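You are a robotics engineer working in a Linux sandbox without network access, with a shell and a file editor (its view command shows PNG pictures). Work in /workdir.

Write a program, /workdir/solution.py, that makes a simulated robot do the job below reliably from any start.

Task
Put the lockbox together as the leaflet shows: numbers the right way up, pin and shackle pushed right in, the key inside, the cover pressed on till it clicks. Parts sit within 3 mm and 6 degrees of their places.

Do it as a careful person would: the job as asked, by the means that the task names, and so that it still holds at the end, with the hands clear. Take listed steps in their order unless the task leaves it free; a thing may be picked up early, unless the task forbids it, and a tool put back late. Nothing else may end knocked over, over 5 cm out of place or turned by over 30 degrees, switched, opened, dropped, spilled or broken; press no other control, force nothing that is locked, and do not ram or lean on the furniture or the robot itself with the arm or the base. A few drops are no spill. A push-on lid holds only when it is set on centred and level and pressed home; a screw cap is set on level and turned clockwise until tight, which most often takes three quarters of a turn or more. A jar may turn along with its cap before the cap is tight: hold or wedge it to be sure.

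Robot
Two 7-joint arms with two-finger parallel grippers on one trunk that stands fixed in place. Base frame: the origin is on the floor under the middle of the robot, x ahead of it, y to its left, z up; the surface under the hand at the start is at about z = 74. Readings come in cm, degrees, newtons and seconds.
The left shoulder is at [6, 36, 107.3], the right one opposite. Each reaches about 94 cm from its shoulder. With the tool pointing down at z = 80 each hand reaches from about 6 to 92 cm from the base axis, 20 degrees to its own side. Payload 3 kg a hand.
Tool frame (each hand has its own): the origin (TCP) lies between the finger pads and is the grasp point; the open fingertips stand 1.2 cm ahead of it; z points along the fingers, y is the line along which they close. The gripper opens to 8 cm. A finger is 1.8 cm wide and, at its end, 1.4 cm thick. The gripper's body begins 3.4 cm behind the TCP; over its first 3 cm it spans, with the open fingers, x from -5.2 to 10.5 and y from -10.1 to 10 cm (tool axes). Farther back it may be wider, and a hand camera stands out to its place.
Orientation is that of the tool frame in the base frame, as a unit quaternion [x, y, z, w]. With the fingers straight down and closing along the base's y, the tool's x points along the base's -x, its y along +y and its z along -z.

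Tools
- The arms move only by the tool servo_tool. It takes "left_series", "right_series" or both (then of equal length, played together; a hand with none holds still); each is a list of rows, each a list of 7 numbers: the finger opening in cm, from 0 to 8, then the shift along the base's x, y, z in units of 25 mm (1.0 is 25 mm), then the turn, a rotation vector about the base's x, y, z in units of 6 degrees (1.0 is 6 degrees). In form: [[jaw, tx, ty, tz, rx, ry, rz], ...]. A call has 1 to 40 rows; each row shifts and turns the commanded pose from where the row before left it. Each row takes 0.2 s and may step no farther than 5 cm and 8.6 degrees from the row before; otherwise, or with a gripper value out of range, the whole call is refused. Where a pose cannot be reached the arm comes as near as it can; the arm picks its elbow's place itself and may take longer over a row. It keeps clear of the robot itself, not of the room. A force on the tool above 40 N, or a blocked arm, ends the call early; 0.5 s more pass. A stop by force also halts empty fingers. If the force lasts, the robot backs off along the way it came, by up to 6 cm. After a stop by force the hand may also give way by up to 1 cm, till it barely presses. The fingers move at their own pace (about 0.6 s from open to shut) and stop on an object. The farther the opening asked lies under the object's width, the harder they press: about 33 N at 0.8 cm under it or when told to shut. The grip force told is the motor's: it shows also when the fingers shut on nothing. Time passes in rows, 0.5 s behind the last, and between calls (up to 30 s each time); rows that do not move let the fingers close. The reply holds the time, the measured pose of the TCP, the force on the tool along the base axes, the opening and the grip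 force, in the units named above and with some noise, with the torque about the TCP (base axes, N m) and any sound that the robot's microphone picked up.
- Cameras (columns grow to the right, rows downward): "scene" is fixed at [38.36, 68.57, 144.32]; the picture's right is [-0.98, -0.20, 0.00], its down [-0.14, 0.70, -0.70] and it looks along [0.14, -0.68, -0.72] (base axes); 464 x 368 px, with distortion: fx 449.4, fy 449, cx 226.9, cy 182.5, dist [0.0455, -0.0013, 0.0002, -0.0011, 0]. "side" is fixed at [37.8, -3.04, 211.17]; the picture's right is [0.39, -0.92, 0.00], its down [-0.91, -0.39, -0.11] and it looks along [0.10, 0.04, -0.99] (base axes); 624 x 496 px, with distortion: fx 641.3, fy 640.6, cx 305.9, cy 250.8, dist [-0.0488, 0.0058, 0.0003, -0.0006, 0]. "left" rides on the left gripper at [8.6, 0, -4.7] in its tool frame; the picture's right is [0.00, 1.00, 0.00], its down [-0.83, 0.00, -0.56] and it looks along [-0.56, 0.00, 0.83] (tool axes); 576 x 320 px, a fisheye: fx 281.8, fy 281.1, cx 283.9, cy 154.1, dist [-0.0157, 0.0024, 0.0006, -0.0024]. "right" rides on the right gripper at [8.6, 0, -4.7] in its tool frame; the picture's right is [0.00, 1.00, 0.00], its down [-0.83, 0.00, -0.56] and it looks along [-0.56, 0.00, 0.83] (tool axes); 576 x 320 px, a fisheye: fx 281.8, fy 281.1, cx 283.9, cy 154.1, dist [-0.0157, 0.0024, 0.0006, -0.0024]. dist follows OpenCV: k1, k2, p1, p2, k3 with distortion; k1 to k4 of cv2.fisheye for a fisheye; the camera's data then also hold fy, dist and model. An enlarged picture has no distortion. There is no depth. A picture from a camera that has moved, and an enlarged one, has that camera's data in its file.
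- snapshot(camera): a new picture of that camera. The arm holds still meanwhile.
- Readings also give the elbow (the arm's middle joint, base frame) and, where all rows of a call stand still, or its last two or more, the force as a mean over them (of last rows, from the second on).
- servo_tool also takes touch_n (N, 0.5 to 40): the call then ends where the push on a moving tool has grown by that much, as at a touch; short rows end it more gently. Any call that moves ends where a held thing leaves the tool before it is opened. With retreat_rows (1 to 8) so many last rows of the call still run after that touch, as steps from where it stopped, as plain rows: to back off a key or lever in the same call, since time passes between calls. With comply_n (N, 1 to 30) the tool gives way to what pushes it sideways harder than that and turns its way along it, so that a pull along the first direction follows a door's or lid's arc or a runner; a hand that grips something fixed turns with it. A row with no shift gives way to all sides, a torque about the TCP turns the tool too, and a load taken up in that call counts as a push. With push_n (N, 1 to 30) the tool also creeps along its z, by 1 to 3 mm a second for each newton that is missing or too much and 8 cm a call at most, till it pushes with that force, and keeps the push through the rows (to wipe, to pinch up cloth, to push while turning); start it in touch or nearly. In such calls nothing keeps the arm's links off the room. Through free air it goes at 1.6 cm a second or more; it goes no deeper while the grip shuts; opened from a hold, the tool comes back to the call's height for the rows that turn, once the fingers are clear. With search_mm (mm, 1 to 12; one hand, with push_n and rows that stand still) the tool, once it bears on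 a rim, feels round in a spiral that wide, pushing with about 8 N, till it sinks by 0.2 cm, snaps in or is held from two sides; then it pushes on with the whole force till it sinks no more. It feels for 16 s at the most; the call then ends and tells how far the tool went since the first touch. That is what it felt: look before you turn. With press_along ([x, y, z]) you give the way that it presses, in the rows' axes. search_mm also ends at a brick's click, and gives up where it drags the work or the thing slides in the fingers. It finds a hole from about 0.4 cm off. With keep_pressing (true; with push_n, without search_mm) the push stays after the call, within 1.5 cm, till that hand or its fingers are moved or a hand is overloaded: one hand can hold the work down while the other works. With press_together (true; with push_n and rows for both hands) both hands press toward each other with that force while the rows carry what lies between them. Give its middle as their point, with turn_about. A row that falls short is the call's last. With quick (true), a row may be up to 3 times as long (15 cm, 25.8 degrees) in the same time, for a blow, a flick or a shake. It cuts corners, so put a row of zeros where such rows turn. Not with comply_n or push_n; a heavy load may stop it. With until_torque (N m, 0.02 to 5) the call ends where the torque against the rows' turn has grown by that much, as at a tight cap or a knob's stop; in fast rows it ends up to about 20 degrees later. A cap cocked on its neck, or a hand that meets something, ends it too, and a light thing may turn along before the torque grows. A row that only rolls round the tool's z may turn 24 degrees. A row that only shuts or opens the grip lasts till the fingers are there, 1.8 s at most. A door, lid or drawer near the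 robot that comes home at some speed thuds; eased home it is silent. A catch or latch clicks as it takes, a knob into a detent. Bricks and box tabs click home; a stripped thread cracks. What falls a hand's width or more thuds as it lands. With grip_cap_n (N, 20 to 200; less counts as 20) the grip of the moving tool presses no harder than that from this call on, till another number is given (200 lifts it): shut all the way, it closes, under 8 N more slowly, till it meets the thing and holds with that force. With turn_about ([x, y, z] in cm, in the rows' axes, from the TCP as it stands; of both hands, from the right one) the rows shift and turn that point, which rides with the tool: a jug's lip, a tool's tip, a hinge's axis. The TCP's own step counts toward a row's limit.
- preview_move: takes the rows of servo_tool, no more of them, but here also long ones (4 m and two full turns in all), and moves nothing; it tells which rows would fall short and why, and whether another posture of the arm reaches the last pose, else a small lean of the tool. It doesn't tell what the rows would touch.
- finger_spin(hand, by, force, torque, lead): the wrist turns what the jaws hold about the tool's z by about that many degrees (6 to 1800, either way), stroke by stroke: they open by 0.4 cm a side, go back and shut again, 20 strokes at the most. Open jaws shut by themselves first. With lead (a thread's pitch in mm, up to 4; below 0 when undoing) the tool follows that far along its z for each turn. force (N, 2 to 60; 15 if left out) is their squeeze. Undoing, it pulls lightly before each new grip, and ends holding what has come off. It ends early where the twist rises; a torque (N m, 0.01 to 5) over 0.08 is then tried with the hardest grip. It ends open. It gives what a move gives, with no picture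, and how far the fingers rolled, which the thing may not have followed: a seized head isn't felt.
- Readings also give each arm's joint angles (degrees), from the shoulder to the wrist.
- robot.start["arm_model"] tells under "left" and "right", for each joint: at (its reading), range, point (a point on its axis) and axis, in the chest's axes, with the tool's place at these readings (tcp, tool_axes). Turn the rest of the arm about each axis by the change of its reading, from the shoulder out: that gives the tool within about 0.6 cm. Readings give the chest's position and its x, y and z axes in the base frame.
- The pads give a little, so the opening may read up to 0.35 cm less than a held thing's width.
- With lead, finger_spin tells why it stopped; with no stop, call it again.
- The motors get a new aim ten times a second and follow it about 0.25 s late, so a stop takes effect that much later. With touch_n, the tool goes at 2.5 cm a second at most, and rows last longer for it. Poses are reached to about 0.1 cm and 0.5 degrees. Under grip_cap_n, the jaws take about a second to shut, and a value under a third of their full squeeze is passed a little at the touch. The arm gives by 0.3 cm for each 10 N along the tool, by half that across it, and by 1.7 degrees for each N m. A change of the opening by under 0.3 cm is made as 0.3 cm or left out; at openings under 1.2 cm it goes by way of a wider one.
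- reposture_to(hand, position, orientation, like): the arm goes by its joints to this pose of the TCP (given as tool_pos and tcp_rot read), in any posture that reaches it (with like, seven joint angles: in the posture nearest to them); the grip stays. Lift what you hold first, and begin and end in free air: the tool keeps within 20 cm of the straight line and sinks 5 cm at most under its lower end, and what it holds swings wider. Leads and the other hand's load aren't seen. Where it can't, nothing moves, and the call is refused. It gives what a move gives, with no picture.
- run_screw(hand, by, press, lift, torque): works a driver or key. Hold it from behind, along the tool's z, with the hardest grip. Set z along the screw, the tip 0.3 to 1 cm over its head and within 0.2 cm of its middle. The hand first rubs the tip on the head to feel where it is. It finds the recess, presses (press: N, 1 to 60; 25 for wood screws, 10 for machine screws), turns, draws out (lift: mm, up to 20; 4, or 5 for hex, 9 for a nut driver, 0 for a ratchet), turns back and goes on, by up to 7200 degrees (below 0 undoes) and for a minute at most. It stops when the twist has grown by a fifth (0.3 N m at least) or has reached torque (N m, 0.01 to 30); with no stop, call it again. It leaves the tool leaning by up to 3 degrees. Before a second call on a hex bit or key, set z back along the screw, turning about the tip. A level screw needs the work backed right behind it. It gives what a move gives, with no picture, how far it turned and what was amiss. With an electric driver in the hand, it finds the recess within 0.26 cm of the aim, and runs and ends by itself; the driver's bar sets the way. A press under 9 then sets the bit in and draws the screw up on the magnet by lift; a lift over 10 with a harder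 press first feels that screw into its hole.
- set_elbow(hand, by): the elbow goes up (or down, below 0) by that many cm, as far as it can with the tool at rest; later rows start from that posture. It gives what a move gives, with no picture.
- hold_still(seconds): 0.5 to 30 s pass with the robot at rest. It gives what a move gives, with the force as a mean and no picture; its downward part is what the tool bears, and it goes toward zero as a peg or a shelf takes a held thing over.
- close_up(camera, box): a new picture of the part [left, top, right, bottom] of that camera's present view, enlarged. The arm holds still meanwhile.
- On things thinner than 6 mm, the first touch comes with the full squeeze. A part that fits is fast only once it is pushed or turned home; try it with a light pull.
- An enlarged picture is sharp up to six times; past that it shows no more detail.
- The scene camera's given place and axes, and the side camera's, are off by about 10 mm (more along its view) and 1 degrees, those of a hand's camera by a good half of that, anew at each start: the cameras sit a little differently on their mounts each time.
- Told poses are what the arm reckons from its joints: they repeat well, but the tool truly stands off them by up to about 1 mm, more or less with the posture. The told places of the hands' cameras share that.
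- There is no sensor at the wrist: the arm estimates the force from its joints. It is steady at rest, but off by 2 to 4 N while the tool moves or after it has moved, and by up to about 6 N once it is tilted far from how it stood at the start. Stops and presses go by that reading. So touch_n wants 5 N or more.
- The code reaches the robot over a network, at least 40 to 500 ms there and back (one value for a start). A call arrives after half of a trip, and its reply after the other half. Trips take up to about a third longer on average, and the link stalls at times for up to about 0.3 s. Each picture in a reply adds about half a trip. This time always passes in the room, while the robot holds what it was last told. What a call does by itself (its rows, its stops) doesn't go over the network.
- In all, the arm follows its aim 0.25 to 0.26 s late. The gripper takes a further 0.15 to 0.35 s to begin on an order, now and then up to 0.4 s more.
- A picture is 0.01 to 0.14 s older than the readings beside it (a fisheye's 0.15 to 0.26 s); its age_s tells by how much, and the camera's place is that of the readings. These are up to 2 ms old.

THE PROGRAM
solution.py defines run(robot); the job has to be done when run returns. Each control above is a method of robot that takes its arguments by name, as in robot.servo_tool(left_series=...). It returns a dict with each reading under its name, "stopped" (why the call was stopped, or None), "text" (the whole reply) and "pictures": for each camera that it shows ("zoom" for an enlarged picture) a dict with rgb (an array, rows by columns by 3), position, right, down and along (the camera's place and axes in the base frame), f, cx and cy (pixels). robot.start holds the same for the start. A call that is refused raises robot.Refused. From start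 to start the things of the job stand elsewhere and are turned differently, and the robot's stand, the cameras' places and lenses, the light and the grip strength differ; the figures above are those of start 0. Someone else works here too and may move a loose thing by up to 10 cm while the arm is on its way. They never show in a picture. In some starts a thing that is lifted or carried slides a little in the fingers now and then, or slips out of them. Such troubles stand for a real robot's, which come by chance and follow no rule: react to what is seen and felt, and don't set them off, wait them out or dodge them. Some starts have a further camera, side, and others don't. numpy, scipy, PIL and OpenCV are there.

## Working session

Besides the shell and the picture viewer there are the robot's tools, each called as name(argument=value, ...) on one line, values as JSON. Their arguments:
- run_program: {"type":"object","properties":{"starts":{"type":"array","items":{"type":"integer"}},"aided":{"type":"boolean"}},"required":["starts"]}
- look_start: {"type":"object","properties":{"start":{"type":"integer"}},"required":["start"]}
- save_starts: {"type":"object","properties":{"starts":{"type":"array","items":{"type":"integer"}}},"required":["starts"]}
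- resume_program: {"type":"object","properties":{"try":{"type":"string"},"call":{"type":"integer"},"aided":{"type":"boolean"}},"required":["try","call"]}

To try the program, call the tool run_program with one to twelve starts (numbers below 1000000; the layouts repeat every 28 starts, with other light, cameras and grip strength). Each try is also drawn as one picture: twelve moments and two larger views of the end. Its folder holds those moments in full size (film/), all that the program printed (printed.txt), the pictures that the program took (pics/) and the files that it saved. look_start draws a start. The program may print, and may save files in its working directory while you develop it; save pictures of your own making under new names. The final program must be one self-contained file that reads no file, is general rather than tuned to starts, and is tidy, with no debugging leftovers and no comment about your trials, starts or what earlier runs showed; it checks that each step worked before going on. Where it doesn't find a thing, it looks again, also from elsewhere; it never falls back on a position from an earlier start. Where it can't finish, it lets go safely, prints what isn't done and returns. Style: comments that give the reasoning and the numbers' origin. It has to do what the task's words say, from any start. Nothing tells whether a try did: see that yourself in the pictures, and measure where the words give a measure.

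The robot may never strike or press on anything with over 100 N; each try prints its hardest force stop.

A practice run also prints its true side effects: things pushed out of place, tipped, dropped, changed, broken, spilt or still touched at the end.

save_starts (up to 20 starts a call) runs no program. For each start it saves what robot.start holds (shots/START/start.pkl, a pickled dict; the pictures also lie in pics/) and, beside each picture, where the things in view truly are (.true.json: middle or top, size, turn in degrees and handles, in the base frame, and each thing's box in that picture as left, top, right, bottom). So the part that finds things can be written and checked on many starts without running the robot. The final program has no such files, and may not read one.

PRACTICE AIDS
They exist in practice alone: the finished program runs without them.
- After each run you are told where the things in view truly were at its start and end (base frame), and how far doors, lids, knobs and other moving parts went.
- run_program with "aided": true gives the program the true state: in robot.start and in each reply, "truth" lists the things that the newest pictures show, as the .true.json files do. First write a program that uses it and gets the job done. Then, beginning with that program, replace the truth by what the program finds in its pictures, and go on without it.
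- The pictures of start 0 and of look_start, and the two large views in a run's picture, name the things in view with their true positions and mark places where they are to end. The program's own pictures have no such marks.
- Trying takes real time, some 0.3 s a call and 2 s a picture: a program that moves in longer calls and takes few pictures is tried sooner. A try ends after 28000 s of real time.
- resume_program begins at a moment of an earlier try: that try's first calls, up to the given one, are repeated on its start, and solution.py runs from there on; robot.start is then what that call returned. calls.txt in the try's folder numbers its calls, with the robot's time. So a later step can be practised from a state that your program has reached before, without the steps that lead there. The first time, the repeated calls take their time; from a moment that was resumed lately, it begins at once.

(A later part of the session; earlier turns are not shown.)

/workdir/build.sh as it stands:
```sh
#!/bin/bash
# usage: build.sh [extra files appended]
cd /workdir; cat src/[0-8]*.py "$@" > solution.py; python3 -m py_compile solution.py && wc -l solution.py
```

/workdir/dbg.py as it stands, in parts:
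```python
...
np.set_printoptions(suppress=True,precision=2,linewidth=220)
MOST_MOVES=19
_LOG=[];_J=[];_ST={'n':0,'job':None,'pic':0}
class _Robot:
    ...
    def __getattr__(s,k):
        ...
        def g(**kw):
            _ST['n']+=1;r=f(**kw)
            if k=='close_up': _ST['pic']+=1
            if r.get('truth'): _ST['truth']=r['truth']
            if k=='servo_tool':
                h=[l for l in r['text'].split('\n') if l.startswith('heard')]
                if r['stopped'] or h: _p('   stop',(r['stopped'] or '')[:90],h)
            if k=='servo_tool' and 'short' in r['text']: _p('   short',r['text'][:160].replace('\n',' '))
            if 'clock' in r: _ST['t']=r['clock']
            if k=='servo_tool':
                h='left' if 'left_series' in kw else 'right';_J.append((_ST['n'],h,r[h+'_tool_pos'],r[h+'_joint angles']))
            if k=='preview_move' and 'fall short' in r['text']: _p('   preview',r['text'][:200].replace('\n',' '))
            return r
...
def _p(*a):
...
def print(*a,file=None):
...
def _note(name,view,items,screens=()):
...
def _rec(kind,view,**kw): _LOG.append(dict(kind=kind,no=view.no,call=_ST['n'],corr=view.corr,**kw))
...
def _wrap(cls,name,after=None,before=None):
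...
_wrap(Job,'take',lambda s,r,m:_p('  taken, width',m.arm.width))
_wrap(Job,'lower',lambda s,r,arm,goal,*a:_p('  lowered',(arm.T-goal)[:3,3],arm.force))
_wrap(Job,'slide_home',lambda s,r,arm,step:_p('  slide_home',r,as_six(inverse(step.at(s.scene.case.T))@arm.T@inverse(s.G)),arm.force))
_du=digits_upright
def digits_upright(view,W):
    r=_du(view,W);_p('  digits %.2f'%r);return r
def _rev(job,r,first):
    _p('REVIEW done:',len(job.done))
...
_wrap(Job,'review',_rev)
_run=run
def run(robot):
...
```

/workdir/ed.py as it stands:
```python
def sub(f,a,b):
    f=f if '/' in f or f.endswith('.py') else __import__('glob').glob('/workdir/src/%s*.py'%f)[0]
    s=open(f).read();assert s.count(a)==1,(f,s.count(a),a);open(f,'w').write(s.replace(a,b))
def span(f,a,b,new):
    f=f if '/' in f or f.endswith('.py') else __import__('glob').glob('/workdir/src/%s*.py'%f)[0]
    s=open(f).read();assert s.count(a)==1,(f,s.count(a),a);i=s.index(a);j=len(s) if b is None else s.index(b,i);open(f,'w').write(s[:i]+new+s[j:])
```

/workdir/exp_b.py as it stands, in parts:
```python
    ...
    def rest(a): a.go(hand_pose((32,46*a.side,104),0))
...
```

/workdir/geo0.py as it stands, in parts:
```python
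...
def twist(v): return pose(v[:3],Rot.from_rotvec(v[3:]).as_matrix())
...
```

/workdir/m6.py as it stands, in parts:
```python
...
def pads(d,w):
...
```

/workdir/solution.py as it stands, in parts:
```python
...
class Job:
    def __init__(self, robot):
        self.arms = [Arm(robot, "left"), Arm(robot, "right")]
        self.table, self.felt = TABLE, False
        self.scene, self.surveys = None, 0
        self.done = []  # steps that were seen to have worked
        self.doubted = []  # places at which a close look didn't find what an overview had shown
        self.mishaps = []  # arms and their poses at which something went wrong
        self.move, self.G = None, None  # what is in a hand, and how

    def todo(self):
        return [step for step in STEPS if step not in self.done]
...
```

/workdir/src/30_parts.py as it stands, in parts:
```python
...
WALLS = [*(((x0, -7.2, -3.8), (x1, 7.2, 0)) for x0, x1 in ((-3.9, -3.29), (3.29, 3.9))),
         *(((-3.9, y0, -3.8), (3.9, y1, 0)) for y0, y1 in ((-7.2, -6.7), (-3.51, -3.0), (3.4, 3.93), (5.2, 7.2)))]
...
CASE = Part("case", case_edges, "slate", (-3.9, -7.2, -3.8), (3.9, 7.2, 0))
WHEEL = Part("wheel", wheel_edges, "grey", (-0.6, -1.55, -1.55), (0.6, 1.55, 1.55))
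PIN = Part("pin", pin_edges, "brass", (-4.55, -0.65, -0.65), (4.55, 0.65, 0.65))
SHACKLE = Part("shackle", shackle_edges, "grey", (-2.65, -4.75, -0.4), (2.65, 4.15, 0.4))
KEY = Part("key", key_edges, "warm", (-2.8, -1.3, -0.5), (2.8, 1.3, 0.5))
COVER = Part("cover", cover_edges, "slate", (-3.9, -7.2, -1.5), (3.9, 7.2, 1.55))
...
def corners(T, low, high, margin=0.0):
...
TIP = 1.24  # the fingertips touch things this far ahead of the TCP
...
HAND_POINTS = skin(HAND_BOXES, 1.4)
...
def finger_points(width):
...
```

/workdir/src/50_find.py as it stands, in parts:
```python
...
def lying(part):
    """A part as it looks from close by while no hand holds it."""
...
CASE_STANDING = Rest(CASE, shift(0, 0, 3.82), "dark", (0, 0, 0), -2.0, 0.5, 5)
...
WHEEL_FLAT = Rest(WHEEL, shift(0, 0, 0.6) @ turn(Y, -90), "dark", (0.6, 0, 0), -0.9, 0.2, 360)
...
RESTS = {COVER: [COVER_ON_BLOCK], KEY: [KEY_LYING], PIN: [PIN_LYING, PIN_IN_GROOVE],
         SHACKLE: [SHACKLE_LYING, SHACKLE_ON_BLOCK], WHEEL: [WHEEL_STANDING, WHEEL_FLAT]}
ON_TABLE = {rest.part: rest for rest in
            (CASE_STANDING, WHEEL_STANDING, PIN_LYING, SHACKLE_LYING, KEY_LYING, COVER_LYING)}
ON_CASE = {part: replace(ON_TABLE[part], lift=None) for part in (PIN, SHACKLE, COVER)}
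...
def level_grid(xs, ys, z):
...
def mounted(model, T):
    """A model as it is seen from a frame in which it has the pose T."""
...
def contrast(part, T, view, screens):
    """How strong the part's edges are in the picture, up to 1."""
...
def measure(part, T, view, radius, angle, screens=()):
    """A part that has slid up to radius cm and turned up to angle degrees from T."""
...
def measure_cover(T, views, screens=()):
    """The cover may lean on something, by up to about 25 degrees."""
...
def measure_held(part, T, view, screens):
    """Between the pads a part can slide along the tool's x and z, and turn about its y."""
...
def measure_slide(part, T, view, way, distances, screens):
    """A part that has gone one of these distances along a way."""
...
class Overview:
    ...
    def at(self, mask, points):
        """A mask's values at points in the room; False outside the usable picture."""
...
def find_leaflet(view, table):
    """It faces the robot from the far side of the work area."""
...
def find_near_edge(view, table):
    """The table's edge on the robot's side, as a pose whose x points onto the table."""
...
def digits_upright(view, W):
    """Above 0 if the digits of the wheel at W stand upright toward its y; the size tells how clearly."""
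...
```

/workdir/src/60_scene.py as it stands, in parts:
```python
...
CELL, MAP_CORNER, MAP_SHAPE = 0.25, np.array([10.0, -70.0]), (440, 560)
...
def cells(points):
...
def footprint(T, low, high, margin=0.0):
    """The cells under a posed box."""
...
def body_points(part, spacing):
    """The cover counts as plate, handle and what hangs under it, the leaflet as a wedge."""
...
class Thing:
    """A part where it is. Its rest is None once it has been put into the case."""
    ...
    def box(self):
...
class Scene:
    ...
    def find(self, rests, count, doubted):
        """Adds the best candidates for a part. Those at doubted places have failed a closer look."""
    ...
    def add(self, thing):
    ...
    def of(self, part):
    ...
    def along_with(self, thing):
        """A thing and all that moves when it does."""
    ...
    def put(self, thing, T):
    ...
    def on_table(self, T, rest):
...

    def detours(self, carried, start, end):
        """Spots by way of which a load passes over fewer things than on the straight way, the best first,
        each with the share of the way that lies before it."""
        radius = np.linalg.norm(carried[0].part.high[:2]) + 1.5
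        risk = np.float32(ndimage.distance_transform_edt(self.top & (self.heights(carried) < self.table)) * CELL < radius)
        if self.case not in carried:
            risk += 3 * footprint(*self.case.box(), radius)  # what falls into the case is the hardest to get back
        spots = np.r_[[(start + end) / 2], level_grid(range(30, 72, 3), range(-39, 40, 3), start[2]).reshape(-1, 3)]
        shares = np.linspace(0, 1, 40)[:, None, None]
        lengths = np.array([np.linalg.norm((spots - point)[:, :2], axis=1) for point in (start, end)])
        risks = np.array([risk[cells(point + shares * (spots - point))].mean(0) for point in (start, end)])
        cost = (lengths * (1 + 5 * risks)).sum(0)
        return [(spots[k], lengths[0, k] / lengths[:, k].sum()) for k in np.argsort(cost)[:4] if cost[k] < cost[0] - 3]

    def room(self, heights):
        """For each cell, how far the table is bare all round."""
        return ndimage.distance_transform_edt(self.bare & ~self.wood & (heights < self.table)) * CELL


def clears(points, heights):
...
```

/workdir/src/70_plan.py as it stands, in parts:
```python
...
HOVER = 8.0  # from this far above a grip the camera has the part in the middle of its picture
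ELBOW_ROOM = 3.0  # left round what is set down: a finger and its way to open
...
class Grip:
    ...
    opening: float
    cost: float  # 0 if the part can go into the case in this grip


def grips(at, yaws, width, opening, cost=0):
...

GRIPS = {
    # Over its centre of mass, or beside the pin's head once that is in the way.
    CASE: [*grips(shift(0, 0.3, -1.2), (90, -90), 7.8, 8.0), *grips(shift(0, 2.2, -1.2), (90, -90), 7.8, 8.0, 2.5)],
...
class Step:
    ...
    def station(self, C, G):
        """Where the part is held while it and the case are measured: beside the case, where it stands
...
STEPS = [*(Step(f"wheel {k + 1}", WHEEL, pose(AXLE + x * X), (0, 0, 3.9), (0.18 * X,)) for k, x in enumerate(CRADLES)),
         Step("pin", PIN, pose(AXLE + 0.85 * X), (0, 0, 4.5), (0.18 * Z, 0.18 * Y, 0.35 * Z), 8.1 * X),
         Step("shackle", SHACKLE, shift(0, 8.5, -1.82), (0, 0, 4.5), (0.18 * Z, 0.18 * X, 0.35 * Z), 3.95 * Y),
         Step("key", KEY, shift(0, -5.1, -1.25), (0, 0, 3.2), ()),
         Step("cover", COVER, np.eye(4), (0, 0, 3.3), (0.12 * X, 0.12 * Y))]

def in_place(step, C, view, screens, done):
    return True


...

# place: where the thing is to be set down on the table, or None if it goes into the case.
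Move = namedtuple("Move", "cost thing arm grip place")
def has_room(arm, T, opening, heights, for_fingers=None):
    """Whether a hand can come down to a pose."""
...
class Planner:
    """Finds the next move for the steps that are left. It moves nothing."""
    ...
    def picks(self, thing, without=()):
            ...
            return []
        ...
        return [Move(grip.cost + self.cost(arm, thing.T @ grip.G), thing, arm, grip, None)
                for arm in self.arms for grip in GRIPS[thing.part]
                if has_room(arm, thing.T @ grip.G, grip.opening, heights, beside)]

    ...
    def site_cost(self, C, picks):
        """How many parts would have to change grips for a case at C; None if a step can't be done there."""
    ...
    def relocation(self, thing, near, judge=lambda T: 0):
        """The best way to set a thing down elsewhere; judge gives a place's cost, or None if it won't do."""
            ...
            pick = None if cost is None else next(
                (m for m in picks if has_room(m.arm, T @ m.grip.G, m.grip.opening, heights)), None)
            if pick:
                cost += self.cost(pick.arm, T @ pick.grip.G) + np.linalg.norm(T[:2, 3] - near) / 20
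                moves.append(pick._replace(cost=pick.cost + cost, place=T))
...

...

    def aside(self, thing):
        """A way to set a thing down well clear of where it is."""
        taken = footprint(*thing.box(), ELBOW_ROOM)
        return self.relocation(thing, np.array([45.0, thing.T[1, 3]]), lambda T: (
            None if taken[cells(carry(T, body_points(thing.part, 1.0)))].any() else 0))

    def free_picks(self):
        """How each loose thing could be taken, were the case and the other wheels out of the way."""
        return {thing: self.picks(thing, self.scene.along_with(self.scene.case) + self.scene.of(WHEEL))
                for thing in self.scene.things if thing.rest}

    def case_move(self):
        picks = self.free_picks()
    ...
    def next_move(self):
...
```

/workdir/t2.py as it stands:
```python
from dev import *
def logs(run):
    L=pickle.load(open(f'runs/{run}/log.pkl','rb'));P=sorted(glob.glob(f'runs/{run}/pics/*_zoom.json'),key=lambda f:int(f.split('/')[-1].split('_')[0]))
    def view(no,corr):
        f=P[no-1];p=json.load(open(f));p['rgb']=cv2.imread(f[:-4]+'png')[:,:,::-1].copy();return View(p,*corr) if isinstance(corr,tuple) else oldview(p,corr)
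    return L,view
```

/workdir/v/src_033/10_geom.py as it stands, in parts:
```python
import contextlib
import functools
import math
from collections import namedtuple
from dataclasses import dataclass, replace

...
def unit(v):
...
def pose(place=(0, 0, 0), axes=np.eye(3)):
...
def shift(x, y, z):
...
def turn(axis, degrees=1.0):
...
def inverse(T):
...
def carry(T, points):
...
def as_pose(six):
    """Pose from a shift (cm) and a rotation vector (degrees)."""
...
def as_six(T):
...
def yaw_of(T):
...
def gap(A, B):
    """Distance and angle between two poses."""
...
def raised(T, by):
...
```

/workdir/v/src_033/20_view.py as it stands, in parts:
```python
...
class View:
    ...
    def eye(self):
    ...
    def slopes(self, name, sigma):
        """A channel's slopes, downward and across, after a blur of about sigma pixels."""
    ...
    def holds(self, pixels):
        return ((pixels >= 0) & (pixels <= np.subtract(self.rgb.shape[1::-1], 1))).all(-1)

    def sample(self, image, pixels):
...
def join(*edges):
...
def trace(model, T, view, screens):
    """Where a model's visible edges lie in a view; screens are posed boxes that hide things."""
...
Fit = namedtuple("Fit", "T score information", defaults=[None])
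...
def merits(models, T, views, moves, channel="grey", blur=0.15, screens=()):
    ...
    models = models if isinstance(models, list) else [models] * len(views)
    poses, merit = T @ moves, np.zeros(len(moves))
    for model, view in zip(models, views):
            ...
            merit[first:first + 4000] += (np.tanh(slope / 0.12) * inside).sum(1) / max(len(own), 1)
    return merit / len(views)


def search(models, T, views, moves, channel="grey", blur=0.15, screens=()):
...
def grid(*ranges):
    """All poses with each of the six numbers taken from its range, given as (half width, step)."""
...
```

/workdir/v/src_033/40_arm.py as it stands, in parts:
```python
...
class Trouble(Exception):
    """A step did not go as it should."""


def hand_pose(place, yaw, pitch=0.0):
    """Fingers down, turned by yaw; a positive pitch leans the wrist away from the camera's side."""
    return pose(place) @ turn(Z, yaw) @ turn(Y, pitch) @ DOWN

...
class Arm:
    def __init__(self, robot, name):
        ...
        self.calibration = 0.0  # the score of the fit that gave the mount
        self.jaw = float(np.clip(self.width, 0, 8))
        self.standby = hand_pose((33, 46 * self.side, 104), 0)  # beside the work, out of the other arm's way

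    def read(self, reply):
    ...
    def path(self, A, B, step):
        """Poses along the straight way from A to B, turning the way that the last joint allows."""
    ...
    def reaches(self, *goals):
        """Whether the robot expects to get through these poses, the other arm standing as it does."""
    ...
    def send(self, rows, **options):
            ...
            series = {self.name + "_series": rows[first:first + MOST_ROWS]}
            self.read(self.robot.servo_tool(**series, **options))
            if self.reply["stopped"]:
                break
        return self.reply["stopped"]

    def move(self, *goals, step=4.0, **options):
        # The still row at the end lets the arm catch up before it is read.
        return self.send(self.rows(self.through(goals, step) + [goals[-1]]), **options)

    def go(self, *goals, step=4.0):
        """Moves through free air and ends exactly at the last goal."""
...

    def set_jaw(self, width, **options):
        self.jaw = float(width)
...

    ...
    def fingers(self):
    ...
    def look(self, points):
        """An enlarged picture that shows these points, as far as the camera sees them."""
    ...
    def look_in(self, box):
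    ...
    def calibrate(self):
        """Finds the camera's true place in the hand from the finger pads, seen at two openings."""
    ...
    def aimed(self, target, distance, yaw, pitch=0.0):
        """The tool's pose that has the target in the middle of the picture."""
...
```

```bash
cd /workdir; cat > e3.py <<'E'
from ed import *
sub('20','''        return ((pixels >= 0) & (pixels <= np.subtract(self.rgb.shape[1::-1], 1))).all(-1)
''','''        u, v = pixels[..., 0], pixels[..., 1]
        return (u >= 0) & (v >= 0) & (u <= self.rgb.shape[1] - 1) & (v <= self.rgb.shape[0] - 1)
''')
span('20','    poses, merit = T @ moves, np.zeros(len(moves))','    return merit / len(views)','''    merit = np.zeros(len(moves))
    for model, view in zip(models, views):
        traced = trace(model, T, view, screens)
        keep = slice(None, None, 1 + len(traced.points) // 120)
        own = carry(inverse(T), traced.points[keep])
        own = np.float32(np.c_[own, np.ones(len(own))].T)
        down, across = view.slopes(channel, blur * view.f / np.linalg.norm(view.eye - T[:3, 3]))
        normals, (height, width) = np.float32(traced.normals[keep]), down.shape
        lens = np.c_[np.diag([view.f, view.f, 1])[:, :2], (*view.centre, 1), np.zeros(3)]
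        projections = np.float32(lens @ inverse(view.camera) @ T @ moves)
        for first in range(0, len(moves), 1000):
            u, v, depth = projections[first:first + 1000].transpose(1, 0, 2) @ own
            u, v = (np.rint(w / np.maximum(depth, 0.1)).astype(np.int32) for w in (u, v))
            inside = (u >= 0) & (v >= 0) & (u < width) & (v < height)
            index = (v * width + u) * inside
            slope = across.take(index) * normals[:, 0] + down.take(index) * normals[:, 1]
            slope = np.where(traced.signed[keep], slope, abs(slope))
            # Saturating the slope counts edges rather than their contrast.
            merit[first:first + 1000] += (np.tanh(slope / 0.12) * inside).sum(1) / max(own.shape[1], 1)
''')
# ---- arm
sub('40','''    """A step did not go as it should."""
''','''    """A step did not go as it should."""


class NoWay(Trouble):
    """A hand can't get to a pose; it has not moved."""
''')
sub('40','''            self.read(self.robot.servo_tool(**series, **options))
            if self.reply["stopped"]:
                break
        return self.reply["stopped"]
''','''            self.read(self.robot.servo_tool(**series, **options))
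            self.clicked |= "snap" in self.reply["text"]
            stopped = self.reply["stopped"]
            if stopped and "left the tool" in stopped:
                raise Trouble(f"the {self.name} hand has lost what it held")
            if stopped:
                return stopped
        return None
''')
sub('40','''        self.jaw = float(np.clip(self.width, 0, 8))
''','''        self.jaw = float(np.clip(self.width, 0, 8))
        self.clicked = False  # whether catches were heard to snap while it moved
''')
sub('40','''    def set_jaw(self''','''    def twist(self):
        """Straight moves wind the first and the third joint up against each other, a little more each time."""
        return abs(self.joints[2])

    def unwind(self):
        self.read(self.robot.reposture_to(
            hand=self.name, position=self.standby[:3, 3].tolist(), like=[0, -45, 0, 160, 0, 60, 0],
            orientation=Rotation.from_matrix(self.standby[:3, :3]).as_quat().tolist()))

    def set_jaw(self''')
# ---- scene
span('60','    def detours(self','    def room(self','''    def detours(self, carried, start, end):
        """Ways by two spots on which a load passes over fewer things than on the straight way, the best first."""
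        def near(mask, reach):
            return ndimage.distance_transform_edt(~mask) * CELL < reach

        radius = np.linalg.norm(carried[0].part.high[:2])
        risk = 1 + 5 * near(self.heights(carried) > self.table, radius + 1.5) + 30 * near(~self.top, radius + 2)
        if self.case not in carried:
            # What falls into the case is the hardest to get back.
            risk += 60 * near(footprint(*self.case.box()), min(radius, 2.0) - 0.2)
        spots = np.r_[[start, end], level_grid(range(27, 72, 4), range(-40, 41, 4), start[2]).reshape(-1, 3)]
        ways = spots[None] - spots[:, None]
        legs = np.linalg.norm(ways[..., :2], axis=-1) * np.mean(
            [risk[cells(spots[:, None] + share * ways)] for share in np.linspace(0.02, 0.98, 30)], 0)
        cost = legs[0][:, None] + legs + legs[1][None]
        best = np.unravel_index(np.argsort(cost, axis=None)[:200], cost.shape)
        return [spots[[i, j]] for i, j in zip(*best) if cost[i, j] < legs[0, 1] - 3]

''')
# ---- plan
sub('70','''    cost: float  # 0 if the part can go into the case in this grip
''','''    cost: float  # 0 if the part can go into the case in this grip
    settle: np.ndarray = field(default_factory=lambda: np.eye(4))  # from how the part is to lie to how it is let go
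''')
sub('10','import dataclass, replace','import dataclass, field, replace')
sub('10','import functools\n','import functools\nimport itertools\n')
sub('70','''GRIPS = {
''','''def standing_up(yaw):
    """A flat wheel is taken with the hand leaning one way and let go with it leaning the other way, each as far
    as the hand clears the table. It is then 11 degrees short of upright, and would take 21 to fall back."""
    G = inverse(WHEEL_FLAT.lift) @ turn(Z, yaw) @ hand_pose((0.32, 0, 1.57), 0, 48)
    return Grip(G, 3.0, 4.4, 1, pose(0.15 * Z, (hand_pose((0, 0, 0), 0, -31) @ inverse(G))[:3, :3]))


STANDING_UP = [standing_up(yaw) for yaw in range(0, 360, 20)]
GRIPS = {
''')
span('70','def in_place(step','# place: where','''def find_in_wall(step, C, views, screens):
    """A pin or shackle, and how far it is from home. If it was let go on its way in, it sags about the mouth of
    its hole or lies before it."""
    part, out, length, found = lying(step.part), unit(step.way), max(step.way), []
    mouth = C @ pose(np.where(out, CASE.high, step.home[:3, 3])) @ turn(Z, 90 * out[1])
    screens = [*screens, (C, CASE.low, CASE.high)]
    for depth in np.arange(-0.15, length + 0.5, 0.1):
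        loose, sag = depth > length - 0.6, min(3 + 9 * depth, 21) / 2
        moves = shift(0, 0, -1.2 * loose) @ turn(Y, sag) @ grid(
            0, (0.4 * loose, 0.2), (1.2 * loose, 0.3), 0, (sag, 1.5), (sag / 2, 1.5))
        level = inverse(mouth) @ step.at(C, depth * out)
        best = search(mounted(part.edges, level), mouth, views, moves, part.channel, 0.08, screens)
        found.append((Fit(best.T @ level, best.score), depth))
    return max(found, key=lambda candidate: candidate[0].score)


def find_in_case(step, C, views, screens):
    """Where a step's part is in or on the case (None if it isn't seen there), and whether that is its place."""
    home, view = step.at(C), views[-1]
    if step.part is WHEEL:
        # In its cradle a wheel has about 0.15 cm of play. Upright digits give over 0.4, an empty cradle about 0.
        return None, max(digits_upright(view, home @ shift(x, 0, 0)) for x in (-0.15, 0, 0.15)) > 0.22
    if step.part is KEY:
        screens = [*screens, *((C, *wall) for wall in WALLS)]
        return None, contrast(KEY, measure(KEY, home, view, 0.45, 12, screens).T, view, screens) > 0.4
    if step.part is COVER:
        found = max((measure_cover(home @ shift(x, 0, 0), views, screens) for x in (0, -1.2, 1.2)),
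                    key=lambda found: found.score)
        distance, angle = gap(found.T, home)
        # The open case has the cover's outline, but not its windows and letters.
        return (found.T, distance < 0.4 and angle < 3) if found.score > 0.72 else (None, False)
    found, depth = find_in_wall(step, C, views, screens)
    return (found.T, depth < 0.33) if found.score > 0.27 else (None, False)


''')
sub('70','''                for arm in self.arms for grip in GRIPS[thing.part]
                if has_room(arm, thing.T''','''                for arm in self.arms for grip in (STANDING_UP if thing.rest is WHEEL_FLAT else GRIPS[thing.part])
                if has_room(arm, thing.T''')
sub('70','''                (m for m in picks if has_room(m.arm, T @ m.grip.G, m.grip.opening, heights)), None)
            if pick:
''','''                (m for m in picks if has_room(m.arm, T @ m.grip.settle @ m.grip.G, m.grip.opening, heights)), None)
            if pick:
                T = T @ pick.grip.settle
''')
span('70','    def aside(self, thing)','    def free_picks','''    def aside(self, thing):
        """A way to set a thing down well clear of where it is."""
        taken = footprint(*thing.box(), ELBOW_ROOM)

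        def judge(T):
            if taken[cells(carry(T, body_points(thing.part, 1.0)))].any():
                return None
            return self.site_cost(T, {}) if thing.part is CASE else 0

        return self.relocation(thing, np.array([45.0, thing.T[1, 3]]), judge)

''')
E
python3 e3.py; cat > src/80_job.py <<'E'


# ---------------------------------------------------------------------------
# The job
# ---------------------------------------------------------------------------

TABLE = 74.0  # about; it is felt before anything is measured
TOUCH = 6.0  # N; the force reading alone wanders by up to 4 N
SEEN = 0.45  # least share of a part's edges that a close look has to find
MOST_MOVES = 60  # the job takes about twelve


class Job:
    def __init__(self, robot):
        self.robot, self.arms = robot, [Arm(robot, "left"), Arm(robot, "right")]
        self.table, self.felt = TABLE, False
        self.scene, self.surveys = None, 0
        self.done = []  # steps that were seen to have worked
        self.doubted = []  # rests and poses for which a close look didn't find what an overview had shown
        self.mishaps = []  # arms and their poses at which something went wrong
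        self.handled = set()  # parts that have been lifted, and so may have fallen
        self.searches = Counter()  # how often a step's part has been missed
        self.move, self.G, self.origin = None, None, None  # what is in a hand, how, and where it can go back

    def todo(self):
        return [step for step in STEPS if step not in self.done]

    def planner(self):
        return Planner(self.arms, self.scene, self.todo(), self.mishaps)

    # --- getting about

    def travel(self, arm, goal):
        for other in self.arms:
            if other is not arm or (arm.twist() > 45 and not self.move):
                self.park(other)
        self.cross(arm, goal)

    def park(self, arm):
        if gap(arm.T, arm.standby)[0] > 1:
            try:
                self.cross(arm, arm.standby)
            except NoWay:
                # By its joints the arm swings wide, so it first gets as far from everything as it can.
                arm.move(raised(arm.T, max(0, arm.standby[2, 3] - arm.T[2, 3])))
                arm.move(shift(45 - arm.T[0, 3], 0, 0) @ arm.T)
                arm.unwind()
        if arm.twist() > 25:
            arm.unwind()

    def cross(self, arm, goal):
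        """Up, across and down, as low as everything on the way allows."""
        points, carried = np.r_[HAND_POINTS, finger_points(arm.jaw)], []
        if self.move and self.move.arm is arm:
            carried = self.scene.along_with(self.move.thing)
            self.scene.put(self.move.thing, arm.T @ inverse(self.G))
            points = np.r_[points, *(carry(inverse(arm.T) @ t.T, body_points(t.part, 1.0)) for t in carried)]
        heights = self.scene.heights(carried, 1.0) if self.scene else np.full(MAP_SHAPE, self.table)
        for bends in self.routes(arm, goal, carried):
            # The lowest level clears the case, wherever someone may have pushed it.
            for level in (4.5, 6, 9, 16, 29):
                way = [raised(T, max(0, self.table + level - carry(T, points)[:, 2].min()))
                       for T in (arm.T, *bends, goal)]
                if all(clears(carry(T, points), heights) for a, b in zip(way, way[1:]) for T in arm.path(a, b, 2.0)):
                    if arm.reaches(*way, goal):
                        return arm.go(*way, goal, step=2.0 if carried else 4.0)
                    break
        self.mishaps.append((arm, goal))
        raise NoWay(f"the {arm.name} hand finds no way")

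    def routes(self, arm, goal, carried):
        """Lists of poses to go by. A load keeps over bare table where it can: it does no harm there if it falls."""
        if carried:
            poses = [arm.T, *arm.path(arm.T, goal, 1.0)]
            start, end = ((T @ inverse(self.G))[:3, 3] for T in (arm.T, goal))

            def bends(spots):
                gone = np.cumsum(np.linalg.norm(np.diff([start, *spots, end], axis=0)[:, :2], axis=1))
                turned = [poses[round((len(poses) - 1) * length / gone[-1])] for length in gone[:-1]]
                return [shift(*(spot - (T @ inverse(self.G))[:3, 3])[:2], 0) @ T for spot, T in zip(spots, turned)]

            detours = map(bends, self.scene.detours(carried, start, end))
            yield from itertools.islice((way for way in detours if all(map(arm.comfortable, way))), 0, 12, 3)
        yield []
        # In the middle of its reach an arm has room to turn, away from the leaflet and from the trunk.
        for x in (50, 42):
            yield [shift(x - T[0, 3], 0, 0) @ T for T in (arm.T, goal)]
            yield [shift(x - T[0, 3], 20 * arm.side - T[1, 3], 0) @ T for T in (arm.T, goal)]

    def lower(self, arm, goal, slack, step=0.3):
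        """Comes down to a pose, feeling its way, and tells whether it got to within slack of it."""
        arm.move(goal, step=step, touch_n=TOUCH)
        if self.move and arm.width < self.move.grip.width - 0.3:
            raise Trouble(f"the {self.move.thing.part.name} has slipped")
        return arm.T[2, 3] - goal[2, 3] < slack

    # --- surveying

    def prepare(self):
        for arm in self.arms:
            # The pads need a plain background, and another place gives them another one.
            for place in (arm.standby, shift(8, -12 * arm.side, -4) @ arm.standby):
                if arm.calibration < 0.5:
                    self.travel(arm, place)
                    arm.calibrate()

    def overview(self, arm, x, y, pitch):
        """A wide picture with the camera 38 cm above the table."""
        arm.jaw = 8.0
        T = hand_pose((x, y, 0), 0, pitch)
        self.travel(arm, raised(T, self.table + 38 - (T @ arm.mount)[2, 3]))
        return arm.look_in((124, 0, 444, 300))

    def survey(self):
        """Maps the table, each time from somewhat other places."""
        left, right = self.arms
        aside = (0, 5, -5)[self.surveys % 3]
        self.surveys += 1
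        views = [self.overview(left, 36, 28 + aside, 30), self.overview(left, 58, 28 + aside, 15),
                 self.overview(left, 58, aside, 15), self.overview(left, 36, aside, 30)]
        ahead = self.overview(left, 38, 5, -20)
        views += [self.overview(right, 36, aside - 28, 30), self.overview(right, 58, aside - 28, 15)]

        def scene():
            leaflet = find_leaflet(ahead, self.table)
            return Scene(views, leaflet.T if leaflet.score > 0.4 else None,
                         find_near_edge(views[3], self.table), self.table)

        before, self.scene = self.scene and self.scene.case, scene()
        if not self.felt:
            self.feel_table(right)
            self.scene = scene()
        self.scene.find([CASE_STANDING], 1, self.doubted)
        case, todo = self.scene.case, self.todo()
        if not case:
            return
        if before and todo == STEPS[-1:] and case.T[:3, 0] @ before.T[:3, 0] < -0.9:
            case.T = case.T @ turn(Z, 180)  # under the cover it looks the same either way round
        for step in self.done:
            self.scene.add(Thing(step.part, None, step.at(case.T)))
        if todo and todo[0].part in self.handled:
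            self.review(right, [step for step in todo if step.part is todo[0].part])
        for part, rests in RESTS.items():
            missing = sum(step.part is part for step in self.todo()) - len(self.scene.of(part))
            self.scene.find(rests, missing, self.doubted)

    def feel_table(self, arm):
        room = self.scene.room(self.scene.heights())
        spots = level_grid(range(36, 60), range(-30, 5), self.table).reshape(-1, 3)
        T = hand_pose(spots[room[cells(spots)].argmax()] + TIP * Z, 0)
        arm.jaw = 2.0
        self.travel(arm, raised(T, 3))
        if arm.move(raised(T, -3), step=0.12, touch_n=TOUCH):
            self.table = arm.T[2, 3] - TIP
        self.felt = True
        arm.go(raised(arm.T, HOVER))

    def over_case(self, first):
        """Brings a hand's camera over the case, then to two of its sides; it yields the arm each time."""
        case, heights, sides = self.scene.case, self.scene.heights(margin=1.0), []
        for pitch in (28, 8, 8):
            for arm, yaw in itertools.product(sorted(self.arms, key=lambda arm: arm is not first), (0, 90, -90, 180)):
                T = arm.aimed(carry(case.T, Y), 21, yaw_of(case.T) + yaw, pitch)
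                if (yaw, pitch) not in sides and has_room(arm, T, 8.0, heights):
                    sides.append((yaw, pitch))
                    arm.jaw = 8.0
                    with contextlib.suppress(NoWay):
                        self.travel(arm, T)
                        yield arm
                        break

    def review(self, first, steps):
        """Sees whether the parts of these steps are in their places, and notes those that got only part way."""
        case, scene = self.scene.case, self.scene
        views, places, screens = {step: [] for step in steps}, {}, []
        for arm in self.over_case(first):
            screens, correction = screens + arm.fingers(), np.eye(4)
            if steps[0].part is not COVER:
                # Each view is tied to the case, which takes out the errors of arm and camera.
                seen = measure(CASE, case.T, arm.look(corners(*case.box(), 1.0)), 0.6, 4, arm.fingers())
                if seen.score < SEEN:
                    raise Trouble("the case isn't where it was seen")
                correction = case.T @ inverse(seen.T)
            for step in list(views):
                ends = [step.at(case.T, offset) for offset in ((0, 0, 0), step.way) if offset is not None]
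                margin = 2.5 if step.part is COVER else 0.8
                view = arm.look(np.concatenate([corners(T, step.part.low, step.part.high, margin) for T in ends]))
                view.camera = correction @ view.camera
                views[step].append(view)
                places[step], home = find_in_case(step, case.T, views[step], screens)
                if home and (step.part is not COVER or any(arm.clicked for arm in self.arms)):
                    del views[step]
            if not views:
                break
        self.done = [step for step in STEPS if step not in views and step in (*self.done, *steps)]
        scene.things = [thing for thing in scene.things if thing.rest]
        for step in self.done:
            scene.add(Thing(step.part, None, step.at(case.T)))
        for step in views:
            if places.get(step) is not None:
                scene.add(Thing(step.part, ON_CASE[step.part], places[step]))

    # --- measuring

    def locate(self, arm, thing, radius, screens=()):
        """Measures a thing from where the hand is. Someone may have moved it since it was last seen."""
        view, screens = arm.look(corners(*thing.box(), radius + 0.4)), [*arm.fingers(), *screens]
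        if thing.part is COVER:
            found = measure_cover(thing.T, [view], screens)
        else:
            T = thing.T if thing.rest.lift is None else self.scene.on_table(thing.T, thing.rest)
            screens += [self.scene.case.box()] * (thing.part is not CASE)
            found = measure(lying(thing.part), T, view, radius, radius * (16 if thing.part is WHEEL else 7), screens)
        if found.score < SEEN:
            self.doubted.append((thing.rest, thing.T))
            raise Trouble(f"the {thing.part.name} isn't where it was seen")
        if not thing.read:
            thing.read = True
            found = found if digits_upright(view, found.T) > 0 else Fit(found.T @ turn(Z, 180), found.score)
        self.scene.put(thing, found.T)

    def locate_case(self, arm):
        part = self.move.thing.part
        held = arm.T @ inverse(self.G), part.low, (*part.high[:2], 0.35) if part is COVER else part.high
        self.locate(arm, self.scene.case, 0.75, [held])
        return self.scene.case.T

    def check_hold(self, arm):
        """Measures how the part sits in the fingers; it may have slid between the pads."""
        part, grip = self.move.thing.part, self.move.grip
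        if abs(arm.width - grip.width) > 0.3:
            raise Trouble(f"the {part.name} has slipped")
        view = arm.look(corners(arm.T @ inverse(self.G), part.low, part.high, 1.0))
        found = measure_held(part, arm.T @ inverse(self.G), view, arm.fingers())
        if found.score < SEEN:
            raise Trouble(f"the {part.name} isn't in the fingers as it was taken")
        self.G = inverse(found.T) @ arm.T
        distance, angle = gap(self.G, grip.G)
        if distance > 0.9 or angle > 9:
            raise Trouble(f"the {part.name} has slid far in the fingers")
        # One camera judges the height of a thin part less well than the table did that it was taken from.
        ends = corners(np.eye(4), part.low, part.high)
        sunk = (carry(inverse(self.G), ends) - carry(inverse(grip.G), ends))[:, 2]
        if part in (PIN, SHACKLE) and abs(sunk).max() < 0.18:
            self.G = grip.G @ inverse(as_pose(as_six(inverse(self.G) @ grip.G) * (1, 1, 0, 0, 0, 1)))

    # --- taking and setting down

    def approach(self, move):
        hover = raised(move.thing.T @ move.grip.G, HOVER)
        move.arm.jaw = move.grip.opening
        distance, angle = gap(move.arm.T, hover)
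        if distance > 1.5 or angle > 10 or abs(move.arm.width - move.arm.jaw) > 0.2 or not move.thing.read:
            self.travel(move.arm, hover)
            self.locate(move.arm, move.thing, 1.05)

    def take(self, move):
        arm, thing, grip = move.arm, move.thing, move.grip
        self.approach(move)
        # A last look with the fingertips just above the part, where the camera errs least.
        arm.go(raised(thing.T @ grip.G, 3.2), step=2.0)
        self.locate(arm, thing, 0.3)
        goal = thing.T @ grip.G
        arm.go(raised(goal, 3.1), step=0.5)
        if not self.lower(arm, goal, 0.25, 0.4):
            self.mishaps.append((arm, goal))
            raise Trouble(f"the fingers were stopped on their way to the {thing.part.name}")
        arm.set_jaw(grip.width - 1 if grip.width > 1.5 else 0)  # 0.8 cm under its width gives the full squeeze
        if abs(arm.width - grip.width) > 0.3:
            self.mishaps.append((arm, goal))
            arm.set_jaw(grip.opening)
            raise Trouble(f"the fingers didn't close on the {thing.part.name} as they should")
        # The pads centre the part, but its height in them is what the hand had reached.
        self.G = inverse(thing.T) @ raised(goal, arm.T[2, 3] - goal[2, 3])
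        self.move, self.origin = move._replace(grip=replace(grip, G=self.G)), thing.T
        self.handled.add(thing.part)
        if thing.rest in (ON_CASE[PIN], ON_CASE[SHACKLE]):
            self.draw_out(arm, next(step for step in STEPS if step.part is thing.part))
        arm.go(raised(arm.T, 2.5), step=0.7)

    def draw_out(self, arm, step):
        """Levels a part that hangs in its hole, and pulls it clear of the wall."""
        C, out = self.scene.case.T, unit(step.way)
        depth = carry(inverse(C), self.origin[:3, 3]) @ out - step.home[:3, 3] @ out
        self.origin = self.scene.on_table(step.at(C, step.way + out), ON_TABLE[step.part])
        arm.go(step.at(C, depth * out) @ self.G, step=0.3)
        arm.go(step.at(C, step.way + out) @ self.G, step=0.4)

    def set_down(self, place):
        arm, thing = self.move.arm, self.move.thing
        self.travel(arm, raised(place @ self.G, 5))
        if not self.lower(arm, raised(place @ self.G, -0.3 if thing.part is COVER else -0.05), 0.8):
            self.mishaps.append((arm, place @ self.G))
            raise Trouble(f"something is in the way of the {thing.part.name}")
        self.scene.put(thing, place)
        self.let_go(self.move.grip.opening)

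    def relocate(self, move):
        self.take(move)
        self.set_down(move.place)
        thing = move.thing
        thing.read &= thing.rest is not WHEEL_FLAT
        thing.rest = ON_TABLE[thing.part]
        self.scene.put(thing, self.scene.on_table(thing.T, thing.rest))

    def let_go(self, opening):
        arm, self.move = self.move.arm, None
        arm.set_jaw(opening)
        arm.go(raised(arm.T, 3.2), step=0.6)

    # --- the steps

    def install(self, step):
        arm, thing = self.move.arm, self.move.thing
        for off in [np.zeros(3), *(sign * feeler for feeler in step.feelers for sign in (1, -1))]:
            # Part and case are measured from one pose, so that the camera's errors mostly cancel.
            self.travel(arm, step.station(self.scene.case.T, self.G) @ self.G)
            self.check_hold(arm)
            C = self.locate_case(arm) @ pose(off)
            if self.put_in(arm, step, C) if step.way is None else self.push_in(arm, step, C):
                break
        else:
            raise Trouble(f"the {step.name} doesn't go in")
        thing.rest, thing.T = None, step.at(self.scene.case.T)
        self.review(arm, [step])
        if step not in self.done:
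            raise Trouble(f"the {step.name} isn't in its place")

    def put_in(self, arm, step, C):
        home, over = step.at(C) @ self.G, step.at(C, step.over) @ self.G
        arm.go(over, step=1.5)
        if step.part is WHEEL:
            # The compartment leaves the fingers no room to open wider.
            placed, opening = self.lower(arm, raised(home, 0.05), 0.3), 3.3
        elif step.part is KEY:
            # The fingers don't fit into the pocket, so the key falls its last 1.4 cm.
            placed, opening = self.lower(arm, raised(home, 1.45), 0.3), 3.2
        else:
            placed, opening = self.press_on(arm, home), 3.0
        if placed:
            self.let_go(opening)
        else:
            arm.go(over, step=0.6)
        return placed

    def push_in(self, arm, step, C):
        start = step.at(C, step.way) @ self.G
        arm.go(raised(start, 3), step=1.5)
        if not self.lower(arm, start, 0.3, 0.5):
            return False
        arm.go(start, step=0.3)
        if self.slide_home(arm, step):
            self.let_go(self.move.grip.opening)
            return True
        out = C[:3, :3] @ unit(step.way)
        arm.go(pose(out * ((start - arm.T)[:3, 3] @ out + 0.3)) @ arm.T, step=0.4)
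        return False

    def slide_home(self, arm, step):
        """Pushes in strokes. The case slides at about 5 N, too little to feel, so it is watched instead:
        it has to stay put until the part is home, and then go along with it."""
        case = self.scene.case
        out = case.T[:3, :3] @ unit(step.way)

        def depth():
            return (arm.T @ inverse(self.G) - step.at(case.T))[:3, 3] @ out

        for stroke in (1.7, 2.2, 2.2, 3, 3):
            last = depth() < stroke
            before, stroke = depth(), depth() + 0.4 if last else stroke
            arm.move(pose(-out * stroke) @ arm.T, step=0.2, touch_n=15)
            view = arm.look(corners(*case.box(), 1.0))
            slid = measure_slide(CASE, case.T, view, -out, np.arange(-0.3, stroke + 0.3, 0.05), arm.fingers())
            if slid.score < 0.3:
                return False
            self.scene.put(case, slid.T)
            if last or depth() > before - stroke + 0.5:
                return depth() < 0.35
        return False

    def press_on(self, arm, home):
        """The cover meets its catches 0.15 cm above home. They take at about 18 N; the robot stops by itself at 40."""
        for each in self.arms:
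            each.clicked = False
        if self.lower(arm, raised(home, 0.2), 0.25):
            for force in (22, 10):
                if not arm.clicked:
                    arm.move(raised(arm.T, -1.3), step=0.1, touch_n=force)
        if arm.clicked:
            arm.move(raised(arm.T, 0.1), step=0.1)
        return arm.clicked

    # --- all of it

    def advance(self):
        """Makes one move toward the next step, and tells whether it is worth going on."""
        step = self.todo()[0]
        if not self.scene.case or not self.scene.of(step.part):
            return self.look_for(step)
        move = self.planner().next_move()
        if not move:
            raise Trouble(f"there is no way to get at the {step.name}")
        if not move.thing.read:
            self.approach(move)
        elif move.place is None:
            self.take(move)
            self.install(step)
        else:
            self.relocate(move)
        return True

    def look_for(self, step):
        """Looks again, from elsewhere and with the things moved aside that a part may lean on or lie under."""
        hiders = [None, *((CASE, COVER) if step.part in self.handled else (COVER, CASE)), None, None]
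        self.searches[step] += 1
        if self.searches[step] > len(hiders):
            print(f"the {step.name if self.scene.case else 'case'} is nowhere to be seen")
            return False
        for thing in self.scene.of(hiders[self.searches[step] - 1]) if self.scene.case else ():
            move = self.planner().aside(thing)
            if move:
                self.relocate(move)
        self.survey()
        return True

    def withdraw(self):
        """Puts back what is still held, and lifts the hands clear."""
        if self.move:
            arm = self.move.arm
            with contextlib.suppress(Trouble):
                arm.set_jaw(arm.jaw)  # empty fingers now shut as far as they are told to
                if arm.width > arm.jaw + 0.2:
                    self.set_down(self.origin)
            if self.move:
                opening, self.move = self.move.grip.opening, None
                arm.set_jaw(max(min(opening, arm.width + 0.4), arm.jaw))
        for arm in self.arms:
            arm.move(raised(arm.T, max(0.0, self.table + 10 - arm.T[2, 3])), step=0.8)

    def work(self):
        surveyed = False
        for _ in range(MOST_MOVES):
            try:
                if not surveyed:
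                    self.withdraw()
                    self.prepare()
                    self.survey()
                    surveyed = True
                if not (self.todo() and self.advance()):
                    break
            except (Trouble, self.robot.Refused) as trouble:
                print(f"{trouble}; looking again")
                surveyed = False
        for finish in (self.withdraw, *(functools.partial(self.park, arm) for arm in self.arms)):
            with contextlib.suppress(Trouble, self.robot.Refused):
                finish()


def run(robot):
    job = Job(robot)
    job.work()
    print("not done: " + ", ".join(step.name for step in job.todo()) if job.todo() else "the lockbox is together")
E
sed -i 's/from collections import namedtuple/from collections import Counter, namedtuple/' src/10_geom.py
cat > u5.py <<'E'
from t2 import *
import time
for run in ('030_start2','030_start13','033_start5','033_start0'):
    L,view=logs(run);last=None
    for e in L:
        if e['kind']=='review' and e['no']!=last:
            last=e['no'];v=view(e['no'],e['corr']);C=measure(CASE,e['C'],v,.6,4,e['screens']).T;t0=time.time()
            out=['%.2f'%max(digits_upright(v,s.at(C)@shift(x,0,0)) for x in(-.15,0,.15)) for s in STEPS[:3]]
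            for s in STEPS[3:5]:
                f,d=find_in_wall(s,C,[v],e['screens']);out.append('%s %.2f d%.2f'%(s.name,f.score,d))
            out.append(find_in_case(STEPS[5],C,[v],e['screens'])[1])
            f=measure_cover(C,[v],e['screens']);out.append('cover %.2f'%f.score)
            print(run,e['done'],*out,'%.1fs'%(time.time()-t0))
E
python3 u5.py
```

```text
030_start2 [0] 0.83 0.11 0.06 pin 0.08 d0.15 shackle 0.06 d4.05 False cover 0.48 0.6s
030_start2 [0, 1] 0.75 1.02 0.06 pin 0.09 d0.15 shackle 0.05 d4.35 False cover 0.65 0.6s
030_start2 [0, 1, 2] 0.80 0.99 0.77 pin 0.08 d0.15 shackle 0.05 d4.15 False cover 0.66 0.6s
030_start2 [0, 1, 2, 3] 0.81 1.13 0.93 pin 0.87 d-0.05 shackle 0.05 d4.15 False cover 0.63 0.6s
030_start2 [0, 1, 2, 3, 4] 0.71 1.05 0.95 pin 0.86 d-0.05 shackle 0.42 d0.25 False cover 0.65 0.6s
030_start2 [0, 1, 2, 3, 4, 5] 0.90 0.95 0.79 pin 0.83 d-0.05 shackle 0.43 d0.25 True cover 0.63 0.6s
030_start13 [0] 0.85 0.09 0.05 pin 0.13 d8.15 shackle 0.04 d4.25 False cover 0.46 0.6s
030_start13 [0, 1] 0.91 0.71 0.05 pin 0.13 d8.25 shackle 0.04 d4.35 False cover 0.60 0.6s
030_start13 [0, 1, 2] 0.86 0.89 0.93 pin 0.08 d0.15 shackle 0.05 d4.05 False cover 0.64 0.6s
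030_start13 [0, 1, 2, 3] 0.83 0.72 0.83 pin 0.84 d-0.05 shackle 0.06 d4.25 False cover 0.61 0.6s
033_start5 [0] 0.70 0.07 0.05 pin 0.08 d0.45 shackle 0.04 d4.35 False cover 0.41 0.6s
033_start5 [0, 1] 0.72 0.67 0.03 pin 0.08 d0.45 shackle 0.04 d4.15 False cover 0.61 0.6s
033_start5 [0, 1, 2] 0.65 0.65 0.55 pin 0.08 d0.45 shackle 0.04 d4.15 False cover 0.64 0.6s
033_start5 [0, 1, 2, 3] 0.62 0.77 0.75 pin 0.85 d-0.05 shackle 0.04 d4.25 False cover 0.61 0.6s
033_start0 [0] 0.70 0.07 0.03 pin 0.08 d0.45 shackle 0.04 d4.25 False cover 0.46 0.6s
```

```bash
cd /workdir; cat > e4.py <<'E'
from ed import *
sub('70','depth < 0.33','depth < 0.45')
span('80','    def withdraw(self)','    def work(self)','''    def holding(self):
        arm = self.move.arm
        return arm.width > arm.jaw + 0.2 and not arm.lost()

    def withdraw(self):
        """Puts back what is still held, or else down where it is, and lifts the hands clear."""
        if self.move and self.origin is not None and self.holding():
            with contextlib.suppress(Trouble):
                self.set_down(self.origin)
        if self.move:
            arm, grip, aloft = self.move.arm, self.move.grip, self.origin is not None and self.holding()
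            self.move = None
            if aloft and abs(arm.force[2]) < TOUCH:
                arm.move(raised(arm.T, self.table - arm.T[2, 3]), step=0.3, touch_n=TOUCH)
            arm.set_jaw(min(grip.opening, grip.width + 0.35))
        for arm in self.arms:
            if arm.T[2, 3] < self.table + 10:
                arm.move(raised(arm.T, self.table + 10 - arm.T[2, 3]), step=0.8)

''')
sub('40','''            stopped = self.reply["stopped"]
            if stopped and "left the tool" in stopped:
                raise Trouble(f"the {self.name} hand has lost what it held")
            if stopped:
                return stopped
        return None
''','''            if self.lost():
                raise Trouble(f"the {self.name} hand has lost what it held")
            if self.reply["stopped"]:
                break
        return self.reply["stopped"]

    def lost(self):
        return "left the tool" in (self.reply.get("stopped") or "")
''')
sub('80','''        self.move, self.G, self.origin = None, None, None  # what is in a hand, how, and where it can go back
''','''        self.move, self.G = None, None  # what is in a hand, and how
        self.origin = None  # where that can be put back; None while it sticks in the case's wall
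''')
sub('80','''        self.origin = self.scene.on_table(step.at(C, step.way + out), ON_TABLE[step.part])
        arm.go(step.at(C, depth * out) @ self.G, step=0.3)
        arm.go(step.at(C, step.way + out) @ self.G, step=0.4)
''','''        self.origin = None
        arm.go(step.at(C, depth * out) @ self.G, step=0.3)
        arm.go(step.at(C, step.way + out) @ self.G, step=0.4)
        self.origin = self.scene.on_table(step.at(C, step.way + out), ON_TABLE[step.part])
''')
sub('80','''        arm.go(start, step=0.3)
        if self.slide_home''','''        arm.go(start, step=0.3)
        origin, self.origin = self.origin, None
        if self.slide_home''')
sub('80','''@ arm.T, step=0.4)
        return False
''','''@ arm.T, step=0.4)
        self.origin = origin
        return False
''')
span('dbg.py','def _rev(job','_run=run','''_fic=find_in_case
def find_in_case(step,C,views,screens):
    r=_fic(step,C,views,screens);_rec('review',views[-1],step=STEPS.index(step),C=C,out=r,screens=screens,camera=views[-1].camera)
    _p('  review',step.name,r[1],'' if r[0] is None else as_six(inverse(step.at(C))@r[0]))
    _note('review',views[-1],[(step.part.edges,step.at(C) if r[0] is None else r[0])],screens)
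    return r
_wrap(Job,'review',lambda s,r,*a:_p('REVIEW done:',len(s.done)))
_wrap(Arm,'unwind',lambda s,r:_p('  unwound',s.name,s.joints))
_wrap(Job,'press_on',lambda s,r,arm,home:_p('  press_on',r,(arm.T-home)[:3,3],arm.force))
_wrap(Job,'__init__',lambda s,r,*a:_ST.update(job=s))
_wrap(Job,'take',None,lambda s,m:_arm_drop(m))
def _arm_drop(m):
    _ST['rows']=None
    for k,(name,rows) in enumerate(DROPS):
        if name==m.thing.part.name: _ST['rows']=rows;del DROPS[k];break
''')
sub('dbg.py','''            _ST['n']+=1;r=f(**kw)
''','''            job=_ST['job'];key=[q for q in kw if q.endswith('_series')]
            if k=='servo_tool' and job and job.move and _ST.get('rows') is not None:
                rows=kw[key[0]];n=_ST['rows']
                if n<len(rows):
                    _ST['rows']=None
                    if n: f(**{**kw,key[0]:rows[:n]});_ST['n']+=1
                    _ST['n']+=1;r=dict(f(**{key[0]:[[min(8,job.move.grip.width+1)]+[0]*6]*2}));r['stopped']='injected: the held thing left the tool'
                    _p('   stop INJECTED at',r[key[0][:-7]+'_tool_pos']);return r
                _ST['rows']-=len(rows)
            _ST['n']+=1;r=f(**kw)
''')
sub('dbg.py','MOST_MOVES=19','MOST_MOVES=26;DROPS=[]')
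sub('dbg.py','''    r=_du(view,W);_p('  digits %.2f'%r);return r''','''    r=_du(view,W);abs(r)>.15 and _p('  digits %.2f'%r);return r''')
sub('dbg.py',"_p('  lowered',(arm.T-goal)[:3,3],arm.force)","_p('  lowered',(arm.T-goal)[:3,3],arm.force,'rows left',_ST.get('rows'))")
E
python3 e4.py; export OMP_NUM_THREADS=1; (python3 p1.py 0 8 & python3 p1.py 1 8; wait); ./build.sh dbg.py
```

```text
1 2s (69,14,99) cas:L->(44,0,99) whe:L whe:R whe:L pin:R sha:R cov:L->(40,30,22) key:L cov:L
0 3s (60,0,89) cas:L->(36,-8,14) whe:L whe:L whe:R pin:R sha:R key:L cov:L
9 2s (49,3,-104) cas:L->(44,0,-59) whe:L whe:L whe:R pin:R sha:R cov:L->(40,22,-19) key:L cov:R
8 2s (75,-3,161) cas:R->(44,0,-49) whe:R whe:L whe:R pin:R sha:R(c2)->(50,-12,34) sha:R key:L cov:L
17 2s (55,7,-31) cas:L->(44,0,103) whe:R whe:R whe:L(c1)->(48,10,-39) whe:L pin:R sha:R key:L cov:L
16 2s (71,7,170) cas:L->(44,0,-55) whe:R whe:L whe:L pin:R sha:R key:L cov:L
24 1s (54,1,129) whe:R whe:R whe:L(c1)->(44,4,156) whe:L pin:R sha:R key:R cov:L
25 2s (74,-2,-111) cas:R->(44,0,-51) whe:R whe:R whe:R pin:R sha:R key:L cov:L
2011 solution.py
```

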